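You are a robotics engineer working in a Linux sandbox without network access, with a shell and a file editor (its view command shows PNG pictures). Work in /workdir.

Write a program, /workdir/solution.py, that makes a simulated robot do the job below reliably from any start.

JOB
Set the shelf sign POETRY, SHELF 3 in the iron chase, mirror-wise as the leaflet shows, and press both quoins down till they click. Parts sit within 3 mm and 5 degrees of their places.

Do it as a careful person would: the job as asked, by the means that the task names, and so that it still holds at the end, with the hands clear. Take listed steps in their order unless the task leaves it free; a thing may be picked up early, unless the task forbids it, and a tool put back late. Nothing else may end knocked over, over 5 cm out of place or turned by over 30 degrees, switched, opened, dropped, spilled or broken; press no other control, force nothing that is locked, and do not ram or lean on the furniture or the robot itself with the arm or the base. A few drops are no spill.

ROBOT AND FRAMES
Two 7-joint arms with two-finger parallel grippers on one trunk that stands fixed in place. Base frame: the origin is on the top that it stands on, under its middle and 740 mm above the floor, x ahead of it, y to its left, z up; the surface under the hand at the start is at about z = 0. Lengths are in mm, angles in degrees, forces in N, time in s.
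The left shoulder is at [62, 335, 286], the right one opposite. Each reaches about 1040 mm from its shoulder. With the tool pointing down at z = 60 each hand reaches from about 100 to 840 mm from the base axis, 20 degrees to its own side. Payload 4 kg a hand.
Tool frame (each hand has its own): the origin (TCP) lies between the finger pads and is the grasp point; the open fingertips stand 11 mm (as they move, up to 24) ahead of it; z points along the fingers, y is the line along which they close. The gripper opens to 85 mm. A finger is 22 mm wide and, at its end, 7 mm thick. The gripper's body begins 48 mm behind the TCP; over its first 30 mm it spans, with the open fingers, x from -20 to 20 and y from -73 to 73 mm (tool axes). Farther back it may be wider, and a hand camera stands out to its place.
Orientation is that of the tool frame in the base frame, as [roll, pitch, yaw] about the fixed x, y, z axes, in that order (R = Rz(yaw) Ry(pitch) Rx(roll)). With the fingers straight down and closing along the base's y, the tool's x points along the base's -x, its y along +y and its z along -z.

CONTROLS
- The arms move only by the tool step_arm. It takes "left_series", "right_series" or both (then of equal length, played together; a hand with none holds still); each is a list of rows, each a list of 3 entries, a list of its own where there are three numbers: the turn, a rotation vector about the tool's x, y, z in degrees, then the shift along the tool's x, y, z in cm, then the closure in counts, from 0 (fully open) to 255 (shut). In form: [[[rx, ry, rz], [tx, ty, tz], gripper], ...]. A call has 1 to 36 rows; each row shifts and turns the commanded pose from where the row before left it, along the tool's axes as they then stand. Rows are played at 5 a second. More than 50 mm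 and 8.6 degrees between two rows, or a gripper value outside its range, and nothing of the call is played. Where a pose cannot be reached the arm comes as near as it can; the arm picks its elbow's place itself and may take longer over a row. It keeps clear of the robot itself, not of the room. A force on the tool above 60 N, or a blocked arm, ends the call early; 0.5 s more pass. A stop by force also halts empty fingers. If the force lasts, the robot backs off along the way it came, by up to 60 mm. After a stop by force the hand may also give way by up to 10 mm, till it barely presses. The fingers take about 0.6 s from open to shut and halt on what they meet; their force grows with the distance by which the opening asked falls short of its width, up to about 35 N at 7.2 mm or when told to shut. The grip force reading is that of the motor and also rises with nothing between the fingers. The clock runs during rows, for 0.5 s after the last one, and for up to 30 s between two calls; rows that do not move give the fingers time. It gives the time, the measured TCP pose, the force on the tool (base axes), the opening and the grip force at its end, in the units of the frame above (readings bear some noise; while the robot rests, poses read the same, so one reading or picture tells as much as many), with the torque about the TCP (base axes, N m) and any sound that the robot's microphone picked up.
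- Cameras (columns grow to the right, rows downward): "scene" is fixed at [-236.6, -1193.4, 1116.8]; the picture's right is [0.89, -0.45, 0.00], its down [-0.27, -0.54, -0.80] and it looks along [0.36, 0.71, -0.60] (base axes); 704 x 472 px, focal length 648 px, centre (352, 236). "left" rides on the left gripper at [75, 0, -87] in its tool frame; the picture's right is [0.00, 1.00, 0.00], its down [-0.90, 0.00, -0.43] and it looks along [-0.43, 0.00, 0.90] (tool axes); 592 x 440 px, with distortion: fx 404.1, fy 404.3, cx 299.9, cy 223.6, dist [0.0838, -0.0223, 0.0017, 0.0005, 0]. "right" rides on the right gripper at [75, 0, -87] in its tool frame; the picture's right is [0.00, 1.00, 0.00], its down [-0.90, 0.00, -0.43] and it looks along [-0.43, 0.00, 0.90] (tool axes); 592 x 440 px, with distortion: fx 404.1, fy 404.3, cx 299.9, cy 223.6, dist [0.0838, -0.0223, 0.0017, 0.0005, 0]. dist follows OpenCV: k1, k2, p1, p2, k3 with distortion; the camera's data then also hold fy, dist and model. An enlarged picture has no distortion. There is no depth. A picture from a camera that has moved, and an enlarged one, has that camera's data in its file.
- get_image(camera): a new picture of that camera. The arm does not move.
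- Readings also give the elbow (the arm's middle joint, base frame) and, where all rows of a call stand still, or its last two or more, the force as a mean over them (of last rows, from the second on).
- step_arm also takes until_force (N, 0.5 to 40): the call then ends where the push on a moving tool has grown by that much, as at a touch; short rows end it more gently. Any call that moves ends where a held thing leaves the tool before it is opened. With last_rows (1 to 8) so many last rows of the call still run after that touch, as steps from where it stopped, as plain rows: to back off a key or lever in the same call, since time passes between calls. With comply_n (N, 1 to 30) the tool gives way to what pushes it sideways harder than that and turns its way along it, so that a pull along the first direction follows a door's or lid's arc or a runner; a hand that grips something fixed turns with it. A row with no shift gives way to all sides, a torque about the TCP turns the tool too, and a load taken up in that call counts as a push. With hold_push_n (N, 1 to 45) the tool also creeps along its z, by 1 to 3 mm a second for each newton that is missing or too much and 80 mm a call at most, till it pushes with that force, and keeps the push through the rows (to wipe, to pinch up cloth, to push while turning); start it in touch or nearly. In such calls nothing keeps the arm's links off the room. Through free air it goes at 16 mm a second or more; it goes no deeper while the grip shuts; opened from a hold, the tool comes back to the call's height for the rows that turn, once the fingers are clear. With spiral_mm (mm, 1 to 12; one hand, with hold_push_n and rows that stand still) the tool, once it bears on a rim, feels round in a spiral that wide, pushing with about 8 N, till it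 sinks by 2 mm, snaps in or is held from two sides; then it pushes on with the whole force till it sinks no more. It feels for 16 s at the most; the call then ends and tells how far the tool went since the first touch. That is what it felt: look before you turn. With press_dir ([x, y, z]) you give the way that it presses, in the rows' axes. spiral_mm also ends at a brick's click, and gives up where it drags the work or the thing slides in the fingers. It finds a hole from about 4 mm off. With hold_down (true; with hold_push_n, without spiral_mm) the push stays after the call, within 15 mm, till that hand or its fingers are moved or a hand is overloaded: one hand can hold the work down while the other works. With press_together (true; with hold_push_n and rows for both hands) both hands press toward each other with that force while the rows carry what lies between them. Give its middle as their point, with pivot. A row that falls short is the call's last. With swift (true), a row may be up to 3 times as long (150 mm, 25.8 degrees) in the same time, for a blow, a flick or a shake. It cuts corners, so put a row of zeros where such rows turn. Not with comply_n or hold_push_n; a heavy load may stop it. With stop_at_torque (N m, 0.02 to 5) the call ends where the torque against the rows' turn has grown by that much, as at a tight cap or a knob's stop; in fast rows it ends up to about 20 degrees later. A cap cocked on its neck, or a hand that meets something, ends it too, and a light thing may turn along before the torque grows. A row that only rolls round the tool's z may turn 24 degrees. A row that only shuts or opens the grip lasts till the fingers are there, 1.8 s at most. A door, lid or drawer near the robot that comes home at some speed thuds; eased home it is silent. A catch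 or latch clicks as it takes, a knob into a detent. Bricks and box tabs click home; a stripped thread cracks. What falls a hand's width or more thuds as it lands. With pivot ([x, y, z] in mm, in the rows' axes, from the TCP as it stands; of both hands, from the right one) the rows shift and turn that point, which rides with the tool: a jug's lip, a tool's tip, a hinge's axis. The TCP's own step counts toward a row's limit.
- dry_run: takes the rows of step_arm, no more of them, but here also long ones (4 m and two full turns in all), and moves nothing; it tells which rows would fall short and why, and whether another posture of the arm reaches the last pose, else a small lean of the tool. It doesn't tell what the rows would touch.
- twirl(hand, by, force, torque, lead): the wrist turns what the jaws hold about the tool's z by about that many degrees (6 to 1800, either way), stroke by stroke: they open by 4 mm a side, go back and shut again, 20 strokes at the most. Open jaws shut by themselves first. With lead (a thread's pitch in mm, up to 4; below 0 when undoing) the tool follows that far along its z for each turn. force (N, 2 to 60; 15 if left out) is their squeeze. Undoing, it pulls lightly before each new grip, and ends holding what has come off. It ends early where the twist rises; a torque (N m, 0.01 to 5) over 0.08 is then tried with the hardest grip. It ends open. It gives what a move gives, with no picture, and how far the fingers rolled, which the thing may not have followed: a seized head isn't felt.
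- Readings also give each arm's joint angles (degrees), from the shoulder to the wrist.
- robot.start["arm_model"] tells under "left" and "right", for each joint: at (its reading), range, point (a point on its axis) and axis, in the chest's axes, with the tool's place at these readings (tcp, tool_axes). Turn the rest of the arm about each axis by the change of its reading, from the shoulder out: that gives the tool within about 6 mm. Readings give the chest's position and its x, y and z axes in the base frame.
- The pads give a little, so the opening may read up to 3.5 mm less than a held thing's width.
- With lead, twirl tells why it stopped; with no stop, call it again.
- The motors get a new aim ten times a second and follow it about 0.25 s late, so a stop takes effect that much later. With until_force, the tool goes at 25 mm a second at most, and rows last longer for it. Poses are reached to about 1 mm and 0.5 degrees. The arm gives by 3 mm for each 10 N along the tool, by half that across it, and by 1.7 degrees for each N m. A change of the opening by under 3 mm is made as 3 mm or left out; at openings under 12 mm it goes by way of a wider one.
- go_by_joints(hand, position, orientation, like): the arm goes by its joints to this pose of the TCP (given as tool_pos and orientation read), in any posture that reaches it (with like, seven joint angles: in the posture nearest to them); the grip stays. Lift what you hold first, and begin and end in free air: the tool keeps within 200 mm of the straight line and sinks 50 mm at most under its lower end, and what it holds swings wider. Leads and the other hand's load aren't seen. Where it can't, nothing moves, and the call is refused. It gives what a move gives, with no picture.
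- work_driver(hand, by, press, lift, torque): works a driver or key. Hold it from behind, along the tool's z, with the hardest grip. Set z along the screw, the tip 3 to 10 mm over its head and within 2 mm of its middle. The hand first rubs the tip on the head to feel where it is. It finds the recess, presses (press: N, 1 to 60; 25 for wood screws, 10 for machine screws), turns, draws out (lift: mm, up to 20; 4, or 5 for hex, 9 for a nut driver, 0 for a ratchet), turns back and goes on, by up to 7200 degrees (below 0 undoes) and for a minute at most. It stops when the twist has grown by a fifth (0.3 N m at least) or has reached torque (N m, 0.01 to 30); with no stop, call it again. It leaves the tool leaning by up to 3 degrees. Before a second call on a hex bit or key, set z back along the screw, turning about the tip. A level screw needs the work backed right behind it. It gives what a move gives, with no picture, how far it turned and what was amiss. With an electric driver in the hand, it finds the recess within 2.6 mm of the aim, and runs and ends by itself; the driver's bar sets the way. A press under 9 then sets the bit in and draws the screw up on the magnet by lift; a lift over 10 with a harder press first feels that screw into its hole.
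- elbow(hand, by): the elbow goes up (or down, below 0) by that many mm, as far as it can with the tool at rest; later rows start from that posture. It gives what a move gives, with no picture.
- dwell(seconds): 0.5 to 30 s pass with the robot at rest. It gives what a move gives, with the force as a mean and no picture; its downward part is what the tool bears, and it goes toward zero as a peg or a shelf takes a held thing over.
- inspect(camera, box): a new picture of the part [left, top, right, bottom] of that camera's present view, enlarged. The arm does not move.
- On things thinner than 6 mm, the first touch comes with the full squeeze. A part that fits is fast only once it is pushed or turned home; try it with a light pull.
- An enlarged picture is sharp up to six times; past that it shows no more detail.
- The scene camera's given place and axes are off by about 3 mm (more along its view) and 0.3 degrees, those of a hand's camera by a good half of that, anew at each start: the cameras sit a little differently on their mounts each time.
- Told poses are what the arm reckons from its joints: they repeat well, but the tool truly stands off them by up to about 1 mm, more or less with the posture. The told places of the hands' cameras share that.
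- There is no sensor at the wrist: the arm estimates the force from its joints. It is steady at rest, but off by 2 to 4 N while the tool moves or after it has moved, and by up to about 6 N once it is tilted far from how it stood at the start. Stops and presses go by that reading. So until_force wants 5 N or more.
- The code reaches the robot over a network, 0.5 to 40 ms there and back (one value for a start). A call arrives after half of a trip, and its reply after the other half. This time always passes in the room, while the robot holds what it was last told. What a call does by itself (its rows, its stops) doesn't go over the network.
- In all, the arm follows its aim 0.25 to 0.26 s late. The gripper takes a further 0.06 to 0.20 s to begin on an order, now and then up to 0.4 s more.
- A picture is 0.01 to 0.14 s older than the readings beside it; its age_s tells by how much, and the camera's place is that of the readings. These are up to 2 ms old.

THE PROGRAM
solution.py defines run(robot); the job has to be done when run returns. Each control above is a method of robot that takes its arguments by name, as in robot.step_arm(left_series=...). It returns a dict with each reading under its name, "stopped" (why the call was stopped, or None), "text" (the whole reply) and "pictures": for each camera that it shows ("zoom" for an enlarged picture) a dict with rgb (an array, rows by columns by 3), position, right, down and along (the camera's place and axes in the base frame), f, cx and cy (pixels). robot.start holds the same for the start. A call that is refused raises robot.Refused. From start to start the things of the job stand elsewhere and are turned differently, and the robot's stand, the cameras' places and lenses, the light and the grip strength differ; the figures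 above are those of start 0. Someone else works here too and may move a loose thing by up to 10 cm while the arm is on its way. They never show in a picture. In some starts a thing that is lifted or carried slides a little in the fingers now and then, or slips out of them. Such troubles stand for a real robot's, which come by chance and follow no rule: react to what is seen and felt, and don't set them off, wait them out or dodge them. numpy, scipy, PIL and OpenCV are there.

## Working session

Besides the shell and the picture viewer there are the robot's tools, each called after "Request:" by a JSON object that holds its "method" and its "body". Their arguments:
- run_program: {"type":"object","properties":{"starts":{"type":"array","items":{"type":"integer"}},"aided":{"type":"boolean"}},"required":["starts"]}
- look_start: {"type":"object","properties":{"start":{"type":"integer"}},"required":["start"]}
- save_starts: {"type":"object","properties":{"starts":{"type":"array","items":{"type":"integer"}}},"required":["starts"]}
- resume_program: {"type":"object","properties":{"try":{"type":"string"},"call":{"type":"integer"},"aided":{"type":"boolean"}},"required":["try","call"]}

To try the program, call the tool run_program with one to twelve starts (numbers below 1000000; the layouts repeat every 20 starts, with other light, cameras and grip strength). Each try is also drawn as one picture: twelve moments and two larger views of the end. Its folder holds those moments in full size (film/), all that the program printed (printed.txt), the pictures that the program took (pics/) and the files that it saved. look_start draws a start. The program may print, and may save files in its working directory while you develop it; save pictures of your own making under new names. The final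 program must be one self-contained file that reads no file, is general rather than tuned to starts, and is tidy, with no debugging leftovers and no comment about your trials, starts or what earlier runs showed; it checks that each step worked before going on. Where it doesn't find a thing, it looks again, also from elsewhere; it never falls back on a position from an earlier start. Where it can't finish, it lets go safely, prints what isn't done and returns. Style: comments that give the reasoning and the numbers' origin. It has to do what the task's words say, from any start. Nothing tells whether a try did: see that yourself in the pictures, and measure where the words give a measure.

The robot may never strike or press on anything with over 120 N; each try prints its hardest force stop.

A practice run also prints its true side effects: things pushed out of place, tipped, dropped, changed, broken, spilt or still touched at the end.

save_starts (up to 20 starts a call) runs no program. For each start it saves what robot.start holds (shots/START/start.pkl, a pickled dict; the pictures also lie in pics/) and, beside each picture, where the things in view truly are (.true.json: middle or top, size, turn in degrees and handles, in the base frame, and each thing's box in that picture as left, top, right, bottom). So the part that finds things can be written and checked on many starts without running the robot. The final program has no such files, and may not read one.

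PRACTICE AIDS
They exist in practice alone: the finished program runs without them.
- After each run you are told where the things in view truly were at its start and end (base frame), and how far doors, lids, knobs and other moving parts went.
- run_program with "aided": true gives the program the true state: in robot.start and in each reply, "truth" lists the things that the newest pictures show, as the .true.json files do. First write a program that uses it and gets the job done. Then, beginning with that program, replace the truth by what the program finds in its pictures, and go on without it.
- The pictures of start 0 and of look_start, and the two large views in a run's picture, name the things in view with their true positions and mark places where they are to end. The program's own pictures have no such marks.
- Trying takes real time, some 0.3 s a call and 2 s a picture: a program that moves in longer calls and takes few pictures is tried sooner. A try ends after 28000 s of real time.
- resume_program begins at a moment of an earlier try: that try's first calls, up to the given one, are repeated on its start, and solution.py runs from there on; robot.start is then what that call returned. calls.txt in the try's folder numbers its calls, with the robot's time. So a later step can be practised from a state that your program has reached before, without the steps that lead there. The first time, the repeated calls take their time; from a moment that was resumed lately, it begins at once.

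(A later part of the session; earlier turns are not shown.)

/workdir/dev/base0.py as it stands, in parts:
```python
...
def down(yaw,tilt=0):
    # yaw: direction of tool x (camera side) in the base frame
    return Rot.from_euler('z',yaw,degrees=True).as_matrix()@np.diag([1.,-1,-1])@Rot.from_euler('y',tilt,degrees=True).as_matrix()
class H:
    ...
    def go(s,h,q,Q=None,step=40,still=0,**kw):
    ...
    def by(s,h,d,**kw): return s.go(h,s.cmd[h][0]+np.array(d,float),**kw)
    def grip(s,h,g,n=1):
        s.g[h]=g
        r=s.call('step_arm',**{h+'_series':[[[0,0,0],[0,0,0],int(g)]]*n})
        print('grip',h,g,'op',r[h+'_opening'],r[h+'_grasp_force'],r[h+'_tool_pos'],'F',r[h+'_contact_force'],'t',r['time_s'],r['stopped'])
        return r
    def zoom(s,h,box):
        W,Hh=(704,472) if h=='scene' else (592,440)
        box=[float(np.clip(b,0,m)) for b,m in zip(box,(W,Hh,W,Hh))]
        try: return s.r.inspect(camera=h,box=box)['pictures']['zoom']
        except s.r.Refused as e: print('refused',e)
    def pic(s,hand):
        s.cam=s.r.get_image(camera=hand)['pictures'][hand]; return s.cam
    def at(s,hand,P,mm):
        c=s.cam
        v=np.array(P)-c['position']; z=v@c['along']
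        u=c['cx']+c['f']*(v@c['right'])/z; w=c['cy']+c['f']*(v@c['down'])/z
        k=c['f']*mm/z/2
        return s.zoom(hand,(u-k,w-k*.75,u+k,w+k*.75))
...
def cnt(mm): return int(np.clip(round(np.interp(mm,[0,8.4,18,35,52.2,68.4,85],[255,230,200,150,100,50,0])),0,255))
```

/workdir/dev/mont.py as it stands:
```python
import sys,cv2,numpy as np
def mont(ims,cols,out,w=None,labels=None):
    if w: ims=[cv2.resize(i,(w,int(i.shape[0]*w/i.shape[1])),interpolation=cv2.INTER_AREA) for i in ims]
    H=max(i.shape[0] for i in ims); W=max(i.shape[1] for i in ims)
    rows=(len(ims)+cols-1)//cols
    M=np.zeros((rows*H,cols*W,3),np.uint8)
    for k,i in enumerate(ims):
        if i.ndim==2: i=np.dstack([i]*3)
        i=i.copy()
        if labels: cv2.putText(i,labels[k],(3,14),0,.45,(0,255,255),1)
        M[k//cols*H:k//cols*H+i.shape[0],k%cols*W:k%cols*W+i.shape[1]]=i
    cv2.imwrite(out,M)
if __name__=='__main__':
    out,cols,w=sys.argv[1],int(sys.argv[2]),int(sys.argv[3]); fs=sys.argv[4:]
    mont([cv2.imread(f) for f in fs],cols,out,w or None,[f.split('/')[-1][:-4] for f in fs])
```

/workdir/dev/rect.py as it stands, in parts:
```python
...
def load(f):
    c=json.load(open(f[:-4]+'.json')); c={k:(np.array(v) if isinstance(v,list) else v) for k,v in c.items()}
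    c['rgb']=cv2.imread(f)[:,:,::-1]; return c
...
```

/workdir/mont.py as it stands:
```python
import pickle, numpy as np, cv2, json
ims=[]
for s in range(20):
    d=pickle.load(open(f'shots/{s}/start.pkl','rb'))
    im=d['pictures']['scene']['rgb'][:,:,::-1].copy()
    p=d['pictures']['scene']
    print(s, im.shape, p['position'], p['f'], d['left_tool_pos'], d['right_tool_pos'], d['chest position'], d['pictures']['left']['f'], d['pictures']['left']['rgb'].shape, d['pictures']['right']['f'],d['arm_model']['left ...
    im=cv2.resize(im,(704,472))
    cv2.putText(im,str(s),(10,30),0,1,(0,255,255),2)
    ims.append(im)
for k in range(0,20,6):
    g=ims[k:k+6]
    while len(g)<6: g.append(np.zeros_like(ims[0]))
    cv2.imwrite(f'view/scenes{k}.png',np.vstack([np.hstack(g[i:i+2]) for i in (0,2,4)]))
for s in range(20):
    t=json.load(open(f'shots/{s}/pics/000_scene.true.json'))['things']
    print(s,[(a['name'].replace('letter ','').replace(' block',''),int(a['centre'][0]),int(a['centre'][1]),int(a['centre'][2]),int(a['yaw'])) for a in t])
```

```bash
cd /workdir; python3 - <<'EOF'
import json,glob,collections
c=collections.Counter()
for f in glob.glob('shots/*/pics/000_scene.true.json'):
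    for t in json.load(open(f))['things']: c[(t['name'],tuple(t['size']),t['tilt'],tuple(t['foot_top_z']))]+=1
for k in sorted(c): print(k,c[k])
EOF
sed -i 's/        s.cmd\[h\]=(np.array(q,float),Q) if not r\[.stopped.\] and not kw.get(.hold_push_n.) else (p,R)/        s.cmd[h]=(np.array(q,float),Q) if not r["stopped"] and not kw.get("hold_push_n") and (kw.get("keep",1) and np.linalg.norm(p-q)<8) else (p,R)/' dev/base0.py
cat dev/base0.py > solution.py; cat >> solution.py <<'EOF'
def run(robot):
    h=H(robot); R='right'
    h.go('left',[400,400,300],down(180))
    h.go(R,[365,-40,100],down(180)); h.go(R,[365,-40,60],down(90)); h.grip(R,255)
    def touch(x,y,z0):
        h.go(R,[x,y,60],down(90)); h.go(R,[x,y,z0+4])
        for i in range(7): h.by(R,[0,0,-1],still=2)
        h.go(R,[x,y,60])
    touch(365,-40,27)
    touch(428,-40,39)
    touch(270,-60,24)
    # until_force
    h.go(R,[365,-40,60]); h.go(R,[365,-40,35]); r=h.go(R,[365,-40,20],step=2,until_force=5); print(r['text'])
    h.by(R,[0,0,0],still=3); h.by(R,[0,0,3],still=3)
    # push the far wall from inside
    h.go(R,[405,-40,33],down(90))
    for i in range(18): h.by(R,[1,0,0],still=2)
    h.go(R,[405,-40,33]); h.go(R,[405,-40,80]); 
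    # letter F at 478,16 yaw 104
    h.grip(R,cnt(46))
    h.go(R,[478,16,80],down(104)); h.pic(R); h.at(R,(478,16,15),70)
    h.go(R,[478,16,41]); h.grip(R,cnt(25)); h.pic(R);  h.zoom(R,(200,200,400,350))
    h.go(R,[478,16,80]); h.zoom(R,(200,200,400,350))
    h.grip(R,255);  h.zoom(R,(200,200,400,350))
    h.go(R,[380,-40,80],down(90)); h.go(R,[380,-40,48])
    for i in range(8): h.by(R,[0,0,-1],still=2)
    h.zoom(R,(200,200,400,350))
    h.go(R,[380,-40,45]); h.go(R,[398,-40,45])
    for i in range(12): h.by(R,[1,0,0],still=2)
    h.pic(R); h.zoom(R,(200,200,400,350))
    h.grip(R,cnt(42)); h.by(R,[0,0,40]); h.pic(R)
EOF
```

```text
('figure three block', (21.0, 34.0, 23.0), 0, (0.0, 23.0)) 3
('figure three block', (21.0, 34.0, 23.0), 0, (6.0, 29.0)) 1
('iron chase', (217.0, 139.0, 15.0), 0, (0.0, 15.0)) 20
('letter e block', (20.0, 34.0, 23.0), 0, (0.0, 23.0)) 36
('letter e block', (20.0, 34.0, 23.0), 0, (6.0, 29.0)) 4
('letter f block', (19.0, 34.0, 23.0), 0, (0.0, 23.0)) 18
('letter f block', (19.0, 34.0, 23.0), 0, (6.0, 29.0)) 2
('letter h block', (26.0, 34.0, 23.0), 0, (0.0, 23.0)) 19
('letter h block', (26.0, 34.0, 23.0), 0, (6.0, 29.0)) 1
('letter l block', (18.0, 34.0, 23.0), 0, (0.0, 23.0)) 12
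('letter l block', (18.0, 34.0, 23.0), 0, (6.0, 29.0)) 8
('letter o block', (25.0, 34.0, 23.0), 0, (0.0, 23.0)) 16
('letter o block', (25.0, 34.0, 23.0), 0, (6.0, 29.0)) 3
('letter p block', (22.0, 34.0, 23.0), 0, (0.0, 23.0)) 17
('letter p block', (22.0, 34.0, 23.0), 0, (6.0, 29.0)) 3
('letter r block', (23.0, 34.0, 23.0), 0, (0.0, 23.0)) 14
('letter r block', (23.0, 34.0, 23.0), 0, (6.0, 29.0)) 4
('letter s block', (22.0, 34.0, 23.0), 0, (0.0, 23.0)) 18
('letter s block', (22.0, 34.0, 23.0), 0, (6.0, 29.0)) 2
('letter t block', (22.0, 34.0, 23.0), 0, (0.0, 23.0)) 18
('letter t block', (22.0, 34.0, 23.0), 0, (6.0, 29.0)) 2
('letter y block', (24.0, 34.0, 23.0), 0, (0.0, 23.0)) 13
('letter y block', (24.0, 34.0, 23.0), 0, (6.0, 29.0)) 7
('long reglet', (159.0, 14.0, 17.0), 0, (0.0, 17.0)) 20
('narrow quad', (12.0, 34.0, 17.0), 0, (0.0, 17.0)) 29
('narrow quad', (12.0, 34.0, 17.0), 0, (6.0, 23.0)) 10
('word space block', (33.0, 34.0, 17.0), 0, (0.0, 17.0)) 20
```

Request:
{"method": "run_program", "body": {"starts": [12]}}

```text
start 12: the program ran to its end; ended at 104 s after 102 calls; force stops 0; side effects: none; picture: runs/008_start12/film.png
truly, at the start (base frame, mm): iron chase middle [365.0, -20.0, 8.0], turned -90.0 degrees; narrow quad middle [532.0, 132.0, 9.0], turned 164.0 degrees; letter p block middle [527.0, -190.0, 12.0], turned -41.0 degrees; letter o block middle [420.0, -246.0, 18.0], turned 167.0 degrees; letter e block middle [214.0, 184.0, 12.0], turned -170.0 degrees; letter t block middle [504.0, -440.0, 12.0], turned 144.0 degrees; letter r block middle [516.0, -124.0, 12.0], turned 100.0 degrees; letter y block middle [472.0, -364.0, 18.0], turned 57.0 degrees; narrow quad middle [403.0, -198.0, 15.0], turned -13.0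 degrees; long reglet middle [162.0, 86.0, 9.0], turned -26.0 degrees; letter s block middle [392.0, -331.0, 18.0], turned 82.0 degrees; letter h block middle [270.0, 398.0, 12.0], turned -64.0 degrees; letter e block middle [307.0, 128.0, 12.0], turned 79.0 degrees; letter l block middle [442.0, 282.0, 18.0], turned -5.0 degrees; letter f block middle [478.0, 16.0, 12.0], turned 104.0 degrees; word space block middle [225.0, -39.0, 9.0], turned -3.0 degrees
truly, at the end (base frame, mm): iron chase middle [367.0, -20.0, 8.0], turned -90.0 degrees; narrow quad middle [532.0, 132.0, 9.0], turned 164.0 degrees; letter p block middle [527.0, -190.0, 12.0], turned -41.0 degrees; letter o block middle [420.0, -246.0, 18.0], turned 167.0 degrees; letter e block middle [214.0, 184.0, 12.0], turned -170.0 degrees; letter r block middle [516.0, -124.0, 12.0], turned 100.0 degrees; letter y block middle [472.0, -364.0, 18.0], turned 57.0 degrees; narrow quad middle [403.0, -198.0, 15.0], turned -13.0 degrees; long reglet middle [162.0, 86.0, 9.0], turned -26.0 degrees; letter s block middle [392.0, -331.0, 18.0], turned 82.0 degrees; letter h block middle [270.0, 398.0, 12.0], turned -64.0 degrees; letter e block middle [307.0, 128.0, 12.0], turned 79.0 degrees; letter l block middle [442.0, 282.0, 18.0], turned -5.0 degrees; letter f block middle [405.0, -40.0, 16.0], turned 90.0 degrees; word space block middle [225.0, -39.0, 9.0], turned -3.0 degrees; figure three block middle [284.0, -286.0, 12.0], turned 25.0 degrees
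9.1 j [ 20.  43. -33. 108.  36.  40.  16.] None t 85.8 
go right [380. -40.  40.] err [0.2 0.1 5.1] [ 0.  -0.   0.1] F [-1.5, 0.4, 10.4] op 34.1 39.2 j [ 20.  43. -33. 108.  36.  40.  16.] None t 86.9 
go right [380 -40  45] err [0.1 0.  0.2] [-0.1 -0.1  0. ] F [-0.4, 2.1, 0.5] op 34.1 39.1 j [ 20.  43. -33. 108.  36.  40.  16.] None t 87.7 
go right [398 -40  45] err [-0.1 -0.2  0.1] [-0.1 -0.1 -0.1] F [-0.6, 1.4, -0.6] op 34.1 39.0 j [ 19.  44. -33. 105.  35.  41.  18.] None t 88.4 
go right [399. -40.  45.] err [-0.1 -0.2 -0.1] [-0.1 -0.1  0. ] F [0.0, 1.1, -0.3] op 34.1 39.7 j [ 19.  44. -33. 105.  35.  41.  18.] None t 89.5 
go right [400. -40.  45.] err [ 0.  -0.5 -0.1] [-0.1 -0.1  0. ] F [0.0, 0.7, -0.4] op 34.1 39.3 j [ 19.  44. -33. 105.  35.  41.  18.] None t 90.6 
go right [401. -40.  45.] err [-0.1 -0.3  0. ] [-0.1 -0.1  0. ] F [0.2, 1.0, -0.8] op 34.1 38.5 j [ 19.  45. -33. 105.  35.  41.  18.] None t 91.7 
go right [402. -40.  45.] err [-0.1  0.1  0. ] [-0.1 -0.1  0. ] F [0.0, 0.8, -0.8] op 34.1 39.0 j [ 19.  45. -33. 104.  35.  42.  18.] None t 92.8 
go right [403. -40.  45.] err [-0.1 -0.2  0. ] [-0.1 -0.1  0. ] F [0.1, 0.5, -0.6] op 34.1 39.2 j [ 19.  45. -33. 104.  35.  42.  18.] None t 93.9 
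go right [404. -40.  45.] err [-0.1  0.  -0.1] [-0.1 -0.1  0. ] F [0.1, 0.3, -0.8] op 34.1 39.6 j [ 19.  45. -33. 104.  35.  42.  19.] None t 95.0 
go right [405. -40.  45.] err [-0.2 -0.1  0. ] [-0.1 -0.1  0. ] F [0.0, 0.2, -0.9] op 34.1 39.0 j [ 19.  45. -33. 104.  35.  42.  19.] None t 96.1 
go right [406. -40.  45.] err [-0.8  0.1  0. ] [-0.1 -0.   0. ] F [-1.8, 0.7, -0.8] op 34.1 39.7 j [ 18.  45. -33. 104.  35.  42.  19.] None t 97.3 
go right [407. -40.  45.] err [-1.7  0.1  0.1] [-0.1  0.2  0.1] F [-4.1, 0.2, 0.1] op 34.1 39.3 j [ 18.  45. -33. 104.  35.  42.  19.] None t 98.4 
go right [408. -40.  45.] err [-2.3  0.   0.1] [-0.2  0.3  0.1] F [-5.8, -0.3, 0.7] op 34.1 38.9 j [ 18.  45. -33. 104.  35.  42.  20.] None t 99.5 
go right [409. -40.  45.] err [-3.2  0.1  0.2] [-0.2  0.4  0.2] F [-7.4, -0.9, 1.2] op 34.1 39.9 j [ 18.  45. -33. 103.  35.  43.  20.] None t 100.6 
go right [410. -40.  45.] err [-4.2  0.1  0.2] [-0.2  0.5  0.2] F [-7.4, -0.9, 1.2] op 34.1 39.4 j [ 18.  45. -33. 103.  35.  43.  20.] None t 101.7 
grip right 130 op 42.0 0.0 [405.8, -39.9, 45.1] F [0.0, 0.5, -1.1] t 103.6 None
go right [410. -40.  85.] err [-0.2 -0.5  0.3] [-0.1 -0.1  0.2] F [0.2, 1.5, -1.2] op 42.0 0.2 j [ 16.  41. -36. 102.  32.  48.  22.] None t 104.3
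```

```bash
cd /workdir; d=$(ls -d runs/*/ | tail -1); sed 's/j \[.*\] \(None\|[a-z]\)/\1/' $d/printed.txt | cut -c1-170; python3 dev/mont.py view/a.png 3 0 $(ls $d/pics/*zoom.png | sed -n 1,11p)
```

```text
go left [400 400 300] err [0.  0.7 0.7] [ 0.  -0.1  0. ] F [-0.3, 1.1, 0.7] op 85.2 0.0 None t 2.1 
go right [365 -40 100] err [0.6 0.2 0.9] [0.1 0.  0. ] F [-0.4, 0.6, -1.7] op 85.2 0.0 None t 5.1 
go right [365 -40  60] err [ 0.8 -0.2  0.6] [-0.2 -0.3  0. ] F [-0.1, 1.2, -0.4] op 85.2 0.0 None t 8.1 
grip right 255 op 0.0 32.2 [364.9, -40.4, 60.2] F [-0.1, 1.2, -0.4] t 10.5 None
go right [365 -40  60] err [ 0.  -0.5  0.3] [-0.2 -0.3  0. ] F [0.0, 1.1, -0.4] op 0.0 31.7 None t 11.2 
go right [365 -40  31] err [ 0.4 -0.1  0.6] [-0.2 -0.2 -0.1] F [-0.2, 1.1, 1.3] op 0.0 31.9 None t 11.9 
go right [365. -40.  30.] err [0.3 0.1 0.2] [-0.2 -0.3  0. ] F [-0.1, 0.5, 1.2] op 0.0 31.9 None t 13.1 
go right [365. -40.  29.] err [ 0.1 -0.1  0. ] [-0.2 -0.3  0. ] F [-0.2, 0.4, 1.0] op 0.0 32.0 None t 14.2 
go right [365. -40.  28.] err [ 0.1 -0.1 -0.1] [-0.2 -0.3  0. ] F [0.3, 0.3, 1.2] op 0.0 32.4 None t 15.3 
go right [365. -40.  27.] err [0.5 0.2 0.8] [-0.1 -0.3  0. ] F [1.1, 0.9, 3.5] op 0.0 32.0 None t 16.4 
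go right [365. -40.  26.] err [0.5 0.2 1.8] [-0.1 -0.3 -0.1] F [1.7, 1.4, 3.7] op 0.0 31.8 None t 17.5 
go right [365. -40.  25.] err [0.5 0.2 2.8] [-0.1 -0.3 -0.1] F [0.7, 0.3, 6.7] op 0.0 32.4 None t 18.6 
go right [365. -40.  24.] err [0.5 0.2 3.8] [-0.1 -0.3  0. ] F [0.4, -0.2, 9.1] op 0.0 32.3 None t 19.7 
go right [365 -40  60] err [-0.9 -0.6 -0.4] [-0.1 -0.1  0. ] F [0.6, -0.2, 0.0] op 0.0 31.9 None t 20.4 
go right [428 -40  60] err [-0.1 -0.2  0.3] [0.  0.2 0. ] F [-0.9, 0.1, -0.8] op 0.0 32.4 None t 21.3 
go right [428 -40  43] err [ 0.2 -0.6  0. ] [-0.1 -0.   0. ] F [0.0, 0.2, -0.1] op 0.0 32.1 None t 22.1 
go right [428. -40.  42.] err [ 0.  -0.6  0.1] [-0. -0.  0.] F [-0.1, 0.5, 0.0] op 0.0 32.1 None t 23.2 
go right [428. -40.  41.] err [-0.1 -0.6 -0.2] [-0. -0.  0.] F [-0.2, 0.4, 0.3] op 0.0 32.2 None t 24.3 
go right [428. -40.  40.] err [ 0.1 -0.4 -0.1] [-0. -0.  0.] F [-0.5, 0.2, 0.3] op 0.0 31.8 None t 25.4 
go right [428. -40.  39.] err [ 0.1 -0.4  1. ] [-0. -0.  0.] F [-0.4, 0.2, 0.3] op 0.0 32.5 None t 26.5 
go right [428. -40.  38.] err [ 0.5 -0.6  0.6] [-0. -0.  0.] F [-0.7, 0.1, 0.6] op 0.0 31.4 None t 27.6 
go right [428. -40.  37.] err [ 0.5 -0.6  1.6] [-0. -0.  0.] F [-1.2, -0.3, 3.0] op 0.0 32.0 None t 28.7 
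go right [428. -40.  36.] err [ 0.5 -0.6  2.6] [-0. -0.  0.] F [-1.5, -0.6, 4.9] op 0.0 32.3 None t 29.8 
go right [428 -40  60] err [ 0.2 -0.2  0.8] [-0.  -0.1  0. ] F [-0.6, 0.5, -0.6] op 0.0 32.0 None t 30.6 
go right [270 -60  60] err [ 0.  -0.4  0.8] [-0.  -0.1  0. ] F [-0.3, 1.6, 0.0] op 0.0 31.8 None t 32.0 
go right [270 -60  28] err [-0.4 -0.4  0.1] [-0.1  0.1 -0. ] F [0.0, 1.0, -0.2] op 0.0 32.4 None t 32.9 
go right [270. -60.  27.] err [ 0.8 -0.5  0.1] [-0. -0.  0.] F [-0.4, 0.9, 0.0] op 0.0 31.8 None t 34.0 
go right [270. -60.  26.] err [ 0.5 -0.7 -0.2] [-0. -0.  0.] F [-0.5, 0.9, 0.0] op 0.0 32.3 None t 35.1 
go right [270. -60.  25.] err [ 0.3 -0.4  0. ] [-0. -0.  0.] F [-0.3, 1.0, -0.1] op 0.0 32.5 None t 36.2 
go right [270. -60.  24.] err [ 0.5 -0.7  0.1] [-0. -0.  0.] F [-0.3, 0.7, -0.2] op 0.0 32.6 None t 37.3 
go right [270. -60.  23.] err [ 0.9 -0.5  0.9] [-0. -0.  0.] F [0.4, 0.9, 2.1] op 0.0 32.5 None t 38.4 
go right [270. -60.  22.] err [ 0.6 -0.5  1.8] [-0.  -0.1  0. ] F [1.3, 0.8, 2.6] op 0.0 31.9 None t 39.5 
go right [270. -60.  21.] err [ 0.6 -0.5  2.8] [-0. -0.  0.] F [-0.2, 0.4, 5.6] op 0.0 31.9 None t 40.6 
go right [270 -60  60] err [-0.5 -0.6  0.6] [-0.  -0.1  0. ] F [-0.1, 1.0, -0.8] op 0.0 32.3 None t 41.4 
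go right [365 -40  60] err [ 0.2 -0.5  0. ] [-0.1  0.3 -0. ] F [-0.5, 0.7, -1.4] op 0.0 32.0 None t 42.5 
go right [365 -40  35] err [ 0.9  0.  -0.2] [-0.1  0.   0. ] F [0.2, 0.3, -0.7] op 0.0 32.6 None t 43.2 
go right [365 -40  20] err [0.1 0.  7.7] [0. 0. 0.] F [0.3, 0.1, -0.3] op 0.0 31.7 stopped in row 6 (right hand): the force on the tool changed by as much as was asked; t
time_s: 45.0
left_tool_pos: [400.3, 400.4, 300.4]
left_orientation: [180.0, 0.0, -180.0]
left_contact_force: [-0.2, 0.5, 0.5]
left_torque: [0.01, -0.03, 0.15]
left_opening: 85.2
left_grasp_force: 0.0
left_joint angles: [-64.1, 15.6, -65.4, 99.4, 14.7, 74.5, 175.5]
left_elbow: [98.9, 431.0, 693.2]
right_tool_pos: [365.1, -40.0, 27.7]
right_orientation: [-180.0, 0.0, 90.0]
right_contact_force: [0.3, 0.1, -0.3]
right_torque: [-0.1, 0.16, 0.08]
right_opening: 0.0
right_grasp_force: 31.7
right_joint angles: [22.7, 44.1, -30.6, 110.4, 37.3, 35.7, 12.5]
right_elbow: [329.9, -224.2, 589.8]
right joints allow a turn about the tool's z of: [280.0, -190.0]
chest position: [0.1, -0.2, 285.7]
chest axes: [[1.0, 0.0, 0.0], [0.0, 1.0, 0.0], [0.0, 0.0, 1.0]]
stopped in row 6 (right hand): the force on the tool changed by as much as was asked; the commanded pose now lies on the row's line, as far along as the tool got
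go right [365.1 -40.   27.7] err [ 0.1 -0.1  0. ] [0. 0. 0.] F [0.5, 0.0, -0.7] op 0.0 32.1 None t 46.3 
go right [365.1 -40.   30.7] err [ 0.  -0.6  0.2] [0. 0. 0.] F [0.7, -0.4, -2.0] op 0.0 32.5 None t 47.6 
go right [405 -40  33] err [-0.1 -0.5  0.2] [0.  0.2 0. ] F [-0.1, 0.2, -0.2] op 0.0 32.1 None t 48.3 
go right [406. -40.  33.] err [ 0.  -0.6  0.3] [0. 0. 0.] F [0.0, 0.5, -0.6] op 0.0 32.1 None t 49.4 
go right [407. -40.  33.] err [-0.1 -0.6  0.1] [0. 0. 0.] F [-0.3, 0.2, -0.7] op 0.0 32.0 None t 50.5 
go right [408. -40.  33.] err [ 0.  -0.6 -0.1] [0. 0. 0.] F [0.0, 0.1, -0.5] op 0.0 32.1 None t 51.6 
go right [409. -40.  33.] err [-0.3 -0.4 -0.1] [0. 0. 0.] F [0.0, 0.2, -0.6] op 0.0 32.1 None t 52.8 
go right [410. -40.  33.] err [ 0.2 -0.3  0. ] [0. 0. 0.] F [-0.4, 0.2, -0.5] op 0.0 32.0 None t 53.9 
go right [411. -40.  33.] err [ 0.4 -0.3  0. ] [0. 0. 0.] F [-0.8, -0.1, -0.7] op 0.0 32.8 None t 55.0 
go right [412. -40.  33.] err [ 0.1 -0.1 -0.1] [0. 0. 0.] F [-0.6, 0.4, -0.8] op 0.0 31.7 None t 56.1 
go right [413. -40.  33.] err [ 0.4 -0.1 -0.3] [0. 0. 0.] F [-0.3, 0.8, -0.5] op 0.0 31.7 None t 57.2 
go right [414. -40.  33.] err [ 0.3 -0.1 -0.1] [0. 0. 0.] F [-0.6, 0.8, -0.6] op 0.0 32.8 None t 58.3 
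go right [415. -40.  33.] err [-0.4 -0.1  0. ] [-0.1  0.1  0.1] F [-3.1, 0.2, -0.2] op 0.0 32.8 None t 59.4 
go right [416. -40.  33.] err [-1.4 -0.1  0. ] [-0.1  0.3  0.1] F [-5.0, 0.2, 0.3] op 0.0 32.4 None t 60.5 
go right [417. -40.  33.] err [-2.4 -0.1  0. ] [-0.1  0.3  0.1] F [-5.0, 0.2, 0.3] op 0.0 31.9 None t 61.6 
go right [418. -40.  33.] err [-3.3 -0.1  0. ] [-0.1  0.4  0.1] F [-6.5, 0.1, 0.8] op 0.0 32.0 None t 62.8 
go right [419. -40.  33.] err [-4.3 -0.1  0. ] [-0.1  0.5  0.1] F [-8.1, 0.1, 1.3] op 0.0 32.0 None t 63.9 
go right [420. -40.  33.] err [-5.2 -0.1  0. ] [-0.1  0.6  0.1] F [-9.7, 0.0, 1.8] op 0.0 32.9 None t 65.0 
go right [421. -40.  33.] err [-6.2 -0.1  0.1] [-0.1  0.7  0.1] F [-11.3, -0.3, 2.4] op 0.0 31.9 None t 66.1 
go right [422. -40.  33.] err [-6.9  0.1  0.1] [-0.1  0.8  0.1] F [-12.9, -0.5, 3.0] op 0.0 32.5 None t 67.2 
go right [423. -40.  33.] err [-6.4  0.1  0.3] [-0.1  0.8  0.3] F [-12.6, 0.7, 2.7] op 0.0 32.4 None t 68.3 
go right [405 -40  33] err [0.9 0.  0.4] [-0.  -0.1  0. ] F [0.1, 0.0, -1.1] op 0.0 32.1 None t 69.0 
go right [405 -40  80] err [-0.1 -0.3  0.1] [-0.  -0.1  0. ] F [0.0, 0.0, -1.9] op 0.0 31.9 None t 69.9 
grip right 118 op 45.1 0.0 [404.9, -40.3, 80.0] F [-0.3, 0.0, -1.4] t 71.0 None
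go right [478  16  80] err [0.1 0.2 0. ] [-0.07  0.29  0.1 ] F [0.5, 0.5, -1.9] op 45.1 0.0 None t 72.2 
go right [478  16  41] err [0.4 0.2 0.8] [0.1  0.02 0.  ] F [0.3, 1.1, 0.2] op 45.1 0.1 None t 72.9 
grip right 179 op 34.1 38.9 [478.1, 15.7, 40.9] F [0.2, 1.1, -0.4] t 74.5 None
go right [478  16  80] err [ 0.6 -0.4  0.6] [0.07 0.12 0.  ] F [1.8, 1.1, -1.5] op 34.1 39.5 None t 75.2 
grip right 255 op 34.1 39.1 [478.4, 16.1, 80.0] F [1.7, 1.0, -1.5] t 76.0 None
go right [380 -40  80] err [-0.4  0.  -0.1] [ 0.   0.2 -0.1] F [-0.9, 0.9, -0.6] op 34.1 39.1 None t 77.2 
go right [380 -40  48] err [-0.4 -0.4 -0.5] [-0.1 -0.1  0. ] F [-0.5, 1.7, -0.9] op 34.1 38.8 None t 78.0 
go right [380. -40.  47.] err [-0.1 -0.5 -0.4] [-0.1 -0.1  0. ] F [-0.3, 2.1, -0.6] op 34.1 39.3 None t 79.2 
go right [380. -40.  46.] err [-0.3 -0.6 -0.5] [-0.1 -0.1  0. ] F [-0.3, 2.0, -0.5] op 34.1 39.3 None t 80.3 
go right [380. -40.  45.] err [-0.2 -0.5  0. ] [-0.  -0.1  0. ] F [-0.2, 2.1, 0.7] op 34.1 39.4 None t 81.4 
go right [380. -40.  44.] err [ 0.  -0.4  1.1] [-0.  -0.1  0. ] F [-0.4, 1.7, 2.6] op 34.1 38.7 None t 82.5 
go right [380. -40.  43.] err [ 0.1 -0.3  2.1] [-0. -0.  0.] F [-0.7, 1.3, 4.8] op 34.1 39.4 None t 83.6 
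go right [380. -40.  42.] err [ 0.1 -0.3  3.1] [-0. -0.  0.] F [-1.3, 0.8, 7.5] op 34.1 39.4 None t 84.7 
go right [380. -40.  41.] err [ 0.2 -0.1  4.1] [ 0.  -0.   0.1] F [-1.9, 0.1, 10.5] op 34.1 39.1 None t 85.8 
go right [380. -40.  40.] err [0.2 0.1 5.1] [ 0.  -0.   0.1] F [-1.5, 0.4, 10.4] op 34.1 39.2 None t 86.9 
go right [380 -40  45] err [0.1 0.  0.2] [-0.1 -0.1  0. ] F [-0.4, 2.1, 0.5] op 34.1 39.1 None t 87.7 
go right [398 -40  45] err [-0.1 -0.2  0.1] [-0.1 -0.1 -0.1] F [-0.6, 1.4, -0.6] op 34.1 39.0 None t 88.4 
go right [399. -40.  45.] err [-0.1 -0.2 -0.1] [-0.1 -0.1  0. ] F [0.0, 1.1, -0.3] op 34.1 39.7 None t 89.5 
go right [400. -40.  45.] err [ 0.  -0.5 -0.1] [-0.1 -0.1  0. ] F [0.0, 0.7, -0.4] op 34.1 39.3 None t 90.6 
go right [401. -40.  45.] err [-0.1 -0.3  0. ] [-0.1 -0.1  0. ] F [0.2, 1.0, -0.8] op 34.1 38.5 None t 91.7 
go right [402. -40.  45.] err [-0.1  0.1  0. ] [-0.1 -0.1  0. ] F [0.0, 0.8, -0.8] op 34.1 39.0 None t 92.8 
go right [403. -40.  45.] err [-0.1 -0.2  0. ] [-0.1 -0.1  0. ] F [0.1, 0.5, -0.6] op 34.1 39.2 None t 93.9 
go right [404. -40.  45.] err [-0.1  0.  -0.1] [-0.1 -0.1  0. ] F [0.1, 0.3, -0.8] op 34.1 39.6 None t 95.0 
go right [405. -40.  45.] err [-0.2 -0.1  0. ] [-0.1 -0.1  0. ] F [0.0, 0.2, -0.9] op 34.1 39.0 None t 96.1 
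go right [406. -40.  45.] err [-0.8  0.1  0. ] [-0.1 -0.   0. ] F [-1.8, 0.7, -0.8] op 34.1 39.7 None t 97.3 
go right [407. -40.  45.] err [-1.7  0.1  0.1] [-0.1  0.2  0.1] F [-4.1, 0.2, 0.1] op 34.1 39.3 None t 98.4 
go right [408. -40.  45.] err [-2.3  0.   0.1] [-0.2  0.3  0.1] F [-5.8, -0.3, 0.7] op 34.1 38.9 None t 99.5 
go right [409. -40.  45.] err [-3.2  0.1  0.2] [-0.2  0.4  0.2] F [-7.4, -0.9, 1.2] op 34.1 39.9 None t 100.6 
go right [410. -40.  45.] err [-4.2  0.1  0.2] [-0.2  0.5  0.2] F [-7.4, -0.9, 1.2] op 34.1 39.4 None t 101.7 
grip right 130 op 42.0 0.0 [405.8, -39.9, 45.1] F [0.0, 0.5, -1.1] t 103.6 None
go right [410. -40.  85.] err [-0.2 -0.5  0.3] [-0.1 -0.1  0.2] F [0.2, 1.5, -1.2] op 42.0 0.2 None t 104.3 
```

View /workdir/view/a.png

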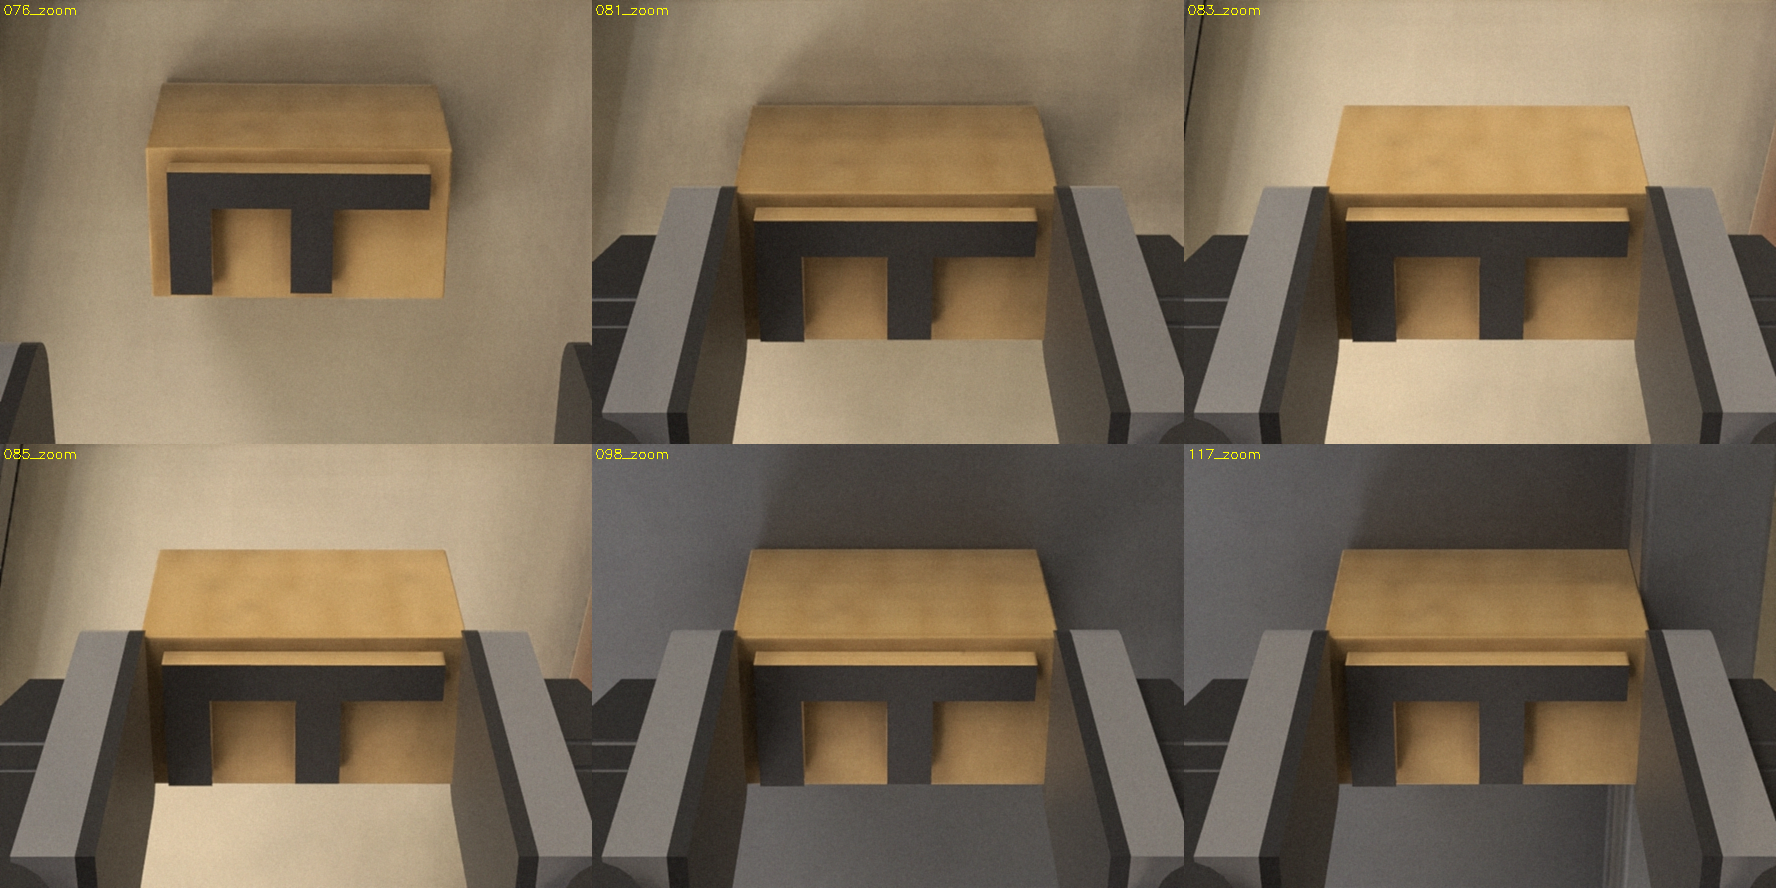

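```bash
cd /workdir; cat dev/base0.py > solution.py; cat >> solution.py <<'EOF'
def tip(o): return 23.8-56.9+np.sqrt(57.1**2-(o/2-5)**2)
def run(robot):
    t0=time.time()
    h=H(robot); L='left'
    h.go('right',[400,-400,300],down(150))
    h.go(L,[280,280,150],down(-100))
    for o in (0,14,34,45,60,72,85):
        h.grip(L,cnt(o)); h.go(L,[280,280,tip(o)+3]); r=h.go(L,[280,280,tip(o)-2],still=2); print('TIP',r['left_opening'],r['left_tool_pos'][2],tip(o)); h.go(L,[280,280,40])
    h.grip(L,cnt(54))
    c=np.array([210.9,17.6,7.5]); Q=down(-86,-35)
    tcp=c-Q[:,2]*(tip(42)+0.5)+[0,0,1.0]
    h.go(L,[280,280,120]); h.go(L,tcp+[0,0,80],Q); h.pic(L); h.go(L,tcp); h.pic(L); h.pic('scene'); h.at('scene',(210,-30,50),300)
    h.grip(L,255); h.pic(L); h.by(L,[0,0,60])
    off=Q.T@(c-tcp)
    Q2=down(-90,55); c2=np.array([270,260,10.5])
    h.go(L,c2-Q2@off+[0,0,60],Q2); h.go(L,c2-Q2@off,still=2); h.pic(L); h.pic('scene'); h.at('scene',(260,300,50),300)
    h.grip(L,cnt(54)); h.by(L,[0,0,60]); h.grip(L,cnt(27))
    h.go(L,[270,260,80],down(-180)); h.pic(L); h.at(L,(270,260,10),80)
    h.go(L,[270,260,tip(15)+15]); h.grip(L,255); h.by(L,[0,0,50]); h.zoom(L,(200,200,400,400))
    # blue seat: chase centre (365,-20); 0.0 off the left wall
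    h.go(L,[372.3,67,80],down(-180)); h.pic(L); h.zoom(L,(150,120,450,380))
    h.go(L,[372.3,66.6,tip(15)+15+17]); h.zoom(L,(150,120,450,380))
    for i in range(7): r=h.by(L,[0,0,-2],still=2); print(r['text'].split('chest axes')[1][60:])
    h.zoom(L,(150,120,450,380))
    h.grip(L,cnt(24)); h.by(L,[0,0,30]); h.zoom(L,(150,120,450,380)); h.grip(L,255)
    h.go(L,[372.3,66.8,23.8+32])
    for i in range(12): r=h.by(L,[0,0,-2],still=2); print(r['text'].split('chest axes')[1][60:])
    h.go(L,[372.3,66.8,80]); h.grip(L,0); h.pic(L); h.zoom(L,(150,120,450,380))
    print(time.time()-t0)
EOF
```

```text
(no output)
```

Request:
{"method": "run_program", "body": {"starts": [12]}}

```text
start 12: the program ran to its end; ended at 84 s after 90 calls; force stops 0; side effects: none; picture: runs/009_start12/film.png
truly, at the start (base frame, mm): iron chase middle [365.0, -20.0, 8.0], turned -90.0 degrees; narrow quad middle [532.0, 132.0, 9.0], turned 164.0 degrees; letter p block middle [527.0, -190.0, 12.0], turned -41.0 degrees; letter o block middle [420.0, -246.0, 18.0], turned 167.0 degrees; letter e block middle [214.0, 184.0, 12.0], turned -170.0 degrees; letter t block middle [504.0, -440.0, 12.0], turned 144.0 degrees; letter r block middle [516.0, -124.0, 12.0], turned 100.0 degrees; letter y block middle [472.0, -364.0, 18.0], turned 57.0 degrees; narrow quad middle [403.0, -198.0, 15.0], turned -13.0 degrees; long reglet middle [162.0, 86.0, 9.0], turned -26.0 degrees; letter s block middle [392.0, -331.0, 18.0], turned 82.0 degrees; letter h block middle [270.0, 398.0, 12.0], turned -64.0 degrees; letter e block middle [307.0, 128.0, 12.0], turned 79.0 degrees; letter l block middle [442.0, 282.0, 18.0], turned -5.0 degrees; letter f block middle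 [478.0, 16.0, 12.0], turned 104.0 degrees; word space block middle [225.0, -39.0, 9.0], turned -3.0 degrees
truly, at the end (base frame, mm): iron chase middle [365.0, -20.0, 8.0], turned -90.0 degrees; narrow quad middle [532.0, 132.0, 9.0], turned 164.0 degrees; letter p block middle [527.0, -190.0, 12.0], turned -41.0 degrees; letter o block middle [420.0, -246.0, 18.0], turned 167.0 degrees; letter e block middle [214.0, 184.0, 12.0], turned -170.0 degrees; letter t block middle [504.0, -440.0, 12.0], turned 144.0 degrees; letter r block middle [516.0, -124.0, 12.0], turned 100.0 degrees; letter y block middle [472.0, -364.0, 18.0], turned 57.0 degrees; narrow quad middle [403.0, -198.0, 15.0], turned -13.0 degrees; long reglet middle [162.0, 86.0, 9.0], turned -26.0 degrees; letter s block middle [392.0, -331.0, 18.0], turned 82.0 degrees; letter h block middle [270.0, 398.0, 12.0], turned -64.0 degrees; letter e block middle [307.0, 128.0, 12.0], turned 79.0 degrees; letter l block middle [442.0, 282.0, 18.0], turned -5.0 degrees; letter f block middle [478.0, 16.0, 12.0], turned 104.0 degrees; word space block middle [225.0, -39.0, 9.0], turned -3.0 degrees
rip left 182 op 24.0 0.1 [372.2, 66.4, 42.8] F [0.8, -0.6, -1.5] t 65.5 None
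go left [372.3  66.6  71.9] err [ 0.1 -0.1 -0. ] [-0.1  0.  -0.1] F [0.7, -0.5, -1.3] op 24.0 0.0 j [ -3.  65. -80. 111.  69.  72.  78.] None t 67.0 
grip left 255 op 0.0 32.3 [372.3, 66.5, 71.9] F [0.7, -0.5, -1.3] t 68.1 None
go left [372.3  66.8  55.8] err [ 0.5  0.  -0.7] [-0.1  0.  -0.1] F [0.4, 0.2, -0.6] op 0.0 32.1 j [ -3.  67. -78. 111.  72.  72.  77.] None t 68.8 
go left [372.3  66.8  53.8] err [ 0.6  0.1 -0.2] [-0.1  0.  -0.1] F [0.4, 0.8, -0.5] op 0.0 31.9 j [ -3.  67. -78. 111.  72.  72.  77.] None t 69.9 

go left [372.3  66.8  51.8] err [0.6 0.2 0. ] [-0.1  0.  -0.1] F [0.2, 0.9, -0.2] op 0.0 32.2 j [ -3.  67. -78. 111.  72.  71.  77.] None t 71.0 

go left [372.3  66.8  49.8] err [ 0.5  0.1 -0.3] [-0.1  0.  -0.1] F [0.6, 0.2, -0.6] op 0.0 32.0 j [ -3.  67. -78. 112.  72.  71.  77.] None t 72.2 

go left [372.3  66.8  47.8] err [ 0.6 -0.1 -0.2] [-0.1  0.  -0.1] F [0.6, 0.5, -0.9] op 0.0 31.9 j [ -2.  67. -78. 112.  72.  71.  76.] None t 73.3 

go left [372.3  66.8  45.8] err [ 0.5  0.1 -0.4] [-0.1  0.  -0.1] F [0.3, 0.3, -0.7] op 0.0 32.2 j [ -2.  68. -77. 112.  73.  71.  76.] None t 74.4 

go left [372.3  66.8  43.8] err [ 0.8 -0.1 -0.6] [-0.1  0.  -0.1] F [0.2, -0.2, -0.5] op 0.0 31.9 j [ -2.  68. -77. 112.  73.  71.  76.] None t 75.5 

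go left [372.3  66.8  41.8] err [ 0.2 -0.1  0.2] [-0.1  0.  -0.1] F [0.0, -0.4, -1.1] op 0.0 32.4 j [ -2.  68. -77. 112.  73.  70.  76.] None t 76.6 

go left [372.3  66.8  39.8] err [-0.1 -0.3 -0.2] [-0.1  0.  -0.1] F [0.0, -0.1, -1.3] op 0.0 31.9 j [ -2.  68. -77. 112.  73.  70.  76.] None t 77.7 

go left [372.3  66.8  37.8] err [ 0.1 -0.3 -0.2] [-0.1  0.  -0.1] F [0.5, 0.1, -1.3] op 0.0 32.0 j [ -2.  68. -76. 112.  74.  70.  76.] None t 78.8 

go left [372.3  66.8  35.8] err [ 0.4 -0.3 -0.3] [-0.1  0.  -0.1] F [-0.2, -0.2, -1.1] op 0.0 32.0 j [ -2.  68. -76. 112.  74.  70.  76.] None t 79.9 

go left [372.3  66.8  33.8] err [ 0.3 -0.3 -0.4] [-0.1  0.  -0.1] F [-0.2, 0.0, -1.0] op 0.0 32.1 j [ -2.  68. -76. 112.  74.  70.  76.] None t 81.0 

go left [372.3  66.8  31.8] err [ 0.6 -0.3  1.1] [-0.  -0.1 -0.1] F [-0.1, 0.2, 2.6] op 0.0 32.1 j [ -2.  68. -76. 112.  74.  70.  76.] None t 82.2 

go left [372.3  66.8  80. ] err [ 0.3 -0.3  0.6] [-0.1 -0.1 -0. ] F [1.0, -0.8, -1.4] op 0.0 31.8 j [ -4.  64. -81. 110.  68.  73.  79.] None t 83.1 
grip left 0 op 85.2 0.0 [372.7, 66.5, 79.4] F [0.4, -0.3, -1.0] t 84.4 None
56.7986159324646
```

```bash
cd /workdir; d=$(ls -d runs/*/ | tail -1); grep -v '^$' $d/printed.txt | sed 's/op .* j \[.*\] \(None\|[a-z]\)/\1/' | grep -v -e '^grip' -e '280.*280' | cut -c1-200; python3 dev/mont.py view/a.png 4 480 $(ls $d/pics/*zoom.png $d/pics/*left.png | sort | tail -n +2)
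```

```text
go right [ 400 -400  300] err [-0.7  0.2  0.6] [ 0.04 -0.14 -0.2 ] F [0.2, 1.0, -0.8] None t 1.4 
TIP 0.0 23.7 23.78066455307991
TIP 13.7 24.4 23.964962980799356
TIP 34.1 23.1 22.72481527063033
TIP 45.1 21.9 21.25218486868767
TIP 60.0 22.0 18.236244506196606
TIP 72.0 19.0 14.852163663384374
TIP 84.7 13.8 9.959958197843164
go left [211.8   4.9 106.7] err [ 2.5 -1.   5.9] [-0.03  0.41  0.09] F [-0.1, -0.3, 1.4] None t 38.0 
go left [211.8   4.9  26.7] err [ 2.6 -0.4  5.3] [0.37 0.43 0.09] F [-0.4, -0.3, 1.9] None t 38.9 
go left [211.8   4.9  86.7] err [ 2.5 -0.5  6. ] [0.17 0.5  0.15] F [0.7, 0.6, 0.7] None t 41.5 
go left [270.  279.2  83.2] err [ -22.2 -119.4    8. ] [39.08  1.64  1.12] F [-0.1, 0.0, -0.8] None t 43.6 
go left [270.  279.2  23.2] err [ -17.2 -110.5   63.3] [-0.02  0.58  0.04] F [0.3, 0.0, -1.1] None t 44.3 
go left [252.8 168.7 146.5] err [-0.6  0.2  0.2] [ 0.   -0.1  -0.07] F [0.6, 1.1, -1.3] None t 46.1 
go left [270 260  80] err [-0.2 -0.1  0. ] [ 0.3  0.3 -0.2] F [0.0, -0.7, -1.4] None t 50.2 
go left [270.  260.   38.9] err [0.7 0.1 8.5] [ 0.4  0.2 -0.1] F [-0.3, -0.3, -1.1] None t 51.4 
go left [270.7 260.1  97.4] err [-0.3 -0.2  0.1] [-0.1 -0.1  0. ] F [0.9, -0.3, -0.7] None t 53.5 
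go left [372.3  67.   80. ] err [ 0.6 -0.3  1.1] [-0.1 -0.1 -0.1] F [1.1, 0.5, -0.4] None t 55.9 
go left [372.3  66.6  55.9] err [-0.5 -0.4  0.1] [-0.   0.  -0.1] F [0.8, 0.6, -0.3] None t 56.7 
go left [372.3  66.6  53.9] err [ 0.1 -0.3  0.9] [-0.1  0.  -0.1] F [0.6, 0.7, -0.8] None t 57.8 
go left [372.3  66.6  51.9] err [ 0.  -0.2  0.9] [-0.1  0.  -0.1] F [0.6, 0.5, -1.5] None t 58.9 
go left [372.3  66.6  49.9] err [ 0.  -0.2  1. ] [-0.1  0.  -0.1] F [0.3, 0.3, -1.8] None t 60.0 
go left [372.3  66.6  47.9] err [-0.2 -0.1  0.9] [-0.1  0.  -0.1] F [0.3, -0.4, -1.7] None t 61.1 
go left [372.3  66.6  45.9] err [-0.2 -0.2  0.9] [-0.1  0.  -0.1] F [1.1, 0.1, -0.9] None t 62.2 
go left [372.3  66.6  43.9] err [-0.1 -0.1  1.2] [-0.1  0.  -0.1] F [0.7, -0.2, -1.0] None t 63.3 
go left [372.3  66.6  41.9] err [-0.2 -0.3  1. ] [-0.1  0.  -0.1] F [0.8, -0.5, -1.5] None t 64.5 
go left [372.3  66.6  71.9] err [ 0.1 -0.1 -0. ] [-0.1  0.  -0.1] F [0.7, -0.5, -1.3] None t 67.0 
go left [372.3  66.8  55.8] err [ 0.5  0.  -0.7] [-0.1  0.  -0.1] F [0.4, 0.2, -0.6] None t 68.8 
go left [372.3  66.8  53.8] err [ 0.6  0.1 -0.2] [-0.1  0.  -0.1] F [0.4, 0.8, -0.5] None t 69.9 
go left [372.3  66.8  51.8] err [0.6 0.2 0. ] [-0.1  0.  -0.1] F [0.2, 0.9, -0.2] None t 71.0 
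go left [372.3  66.8  49.8] err [ 0.5  0.1 -0.3] [-0.1  0.  -0.1] F [0.6, 0.2, -0.6] None t 72.2 
go left [372.3  66.8  47.8] err [ 0.6 -0.1 -0.2] [-0.1  0.  -0.1] F [0.6, 0.5, -0.9] None t 73.3 
go left [372.3  66.8  45.8] err [ 0.5  0.1 -0.4] [-0.1  0.  -0.1] F [0.3, 0.3, -0.7] None t 74.4 
go left [372.3  66.8  43.8] err [ 0.8 -0.1 -0.6] [-0.1  0.  -0.1] F [0.2, -0.2, -0.5] None t 75.5 
go left [372.3  66.8  41.8] err [ 0.2 -0.1  0.2] [-0.1  0.  -0.1] F [0.0, -0.4, -1.1] None t 76.6 
go left [372.3  66.8  39.8] err [-0.1 -0.3 -0.2] [-0.1  0.  -0.1] F [0.0, -0.1, -1.3] None t 77.7 
go left [372.3  66.8  37.8] err [ 0.1 -0.3 -0.2] [-0.1  0.  -0.1] F [0.5, 0.1, -1.3] None t 78.8 
go left [372.3  66.8  35.8] err [ 0.4 -0.3 -0.3] [-0.1  0.  -0.1] F [-0.2, -0.2, -1.1] None t 79.9 
go left [372.3  66.8  33.8] err [ 0.3 -0.3 -0.4] [-0.1  0.  -0.1] F [-0.2, 0.0, -1.0] None t 81.0 
go left [372.3  66.8  31.8] err [ 0.6 -0.3  1.1] [-0.  -0.1 -0.1] F [-0.1, 0.2, 2.6] None t 82.2 
go left [372.3  66.8  80. ] err [ 0.3 -0.3  0.6] [-0.1 -0.1 -0. ] F [1.0, -0.8, -1.4] None t 83.1 
56.7986159324646
```

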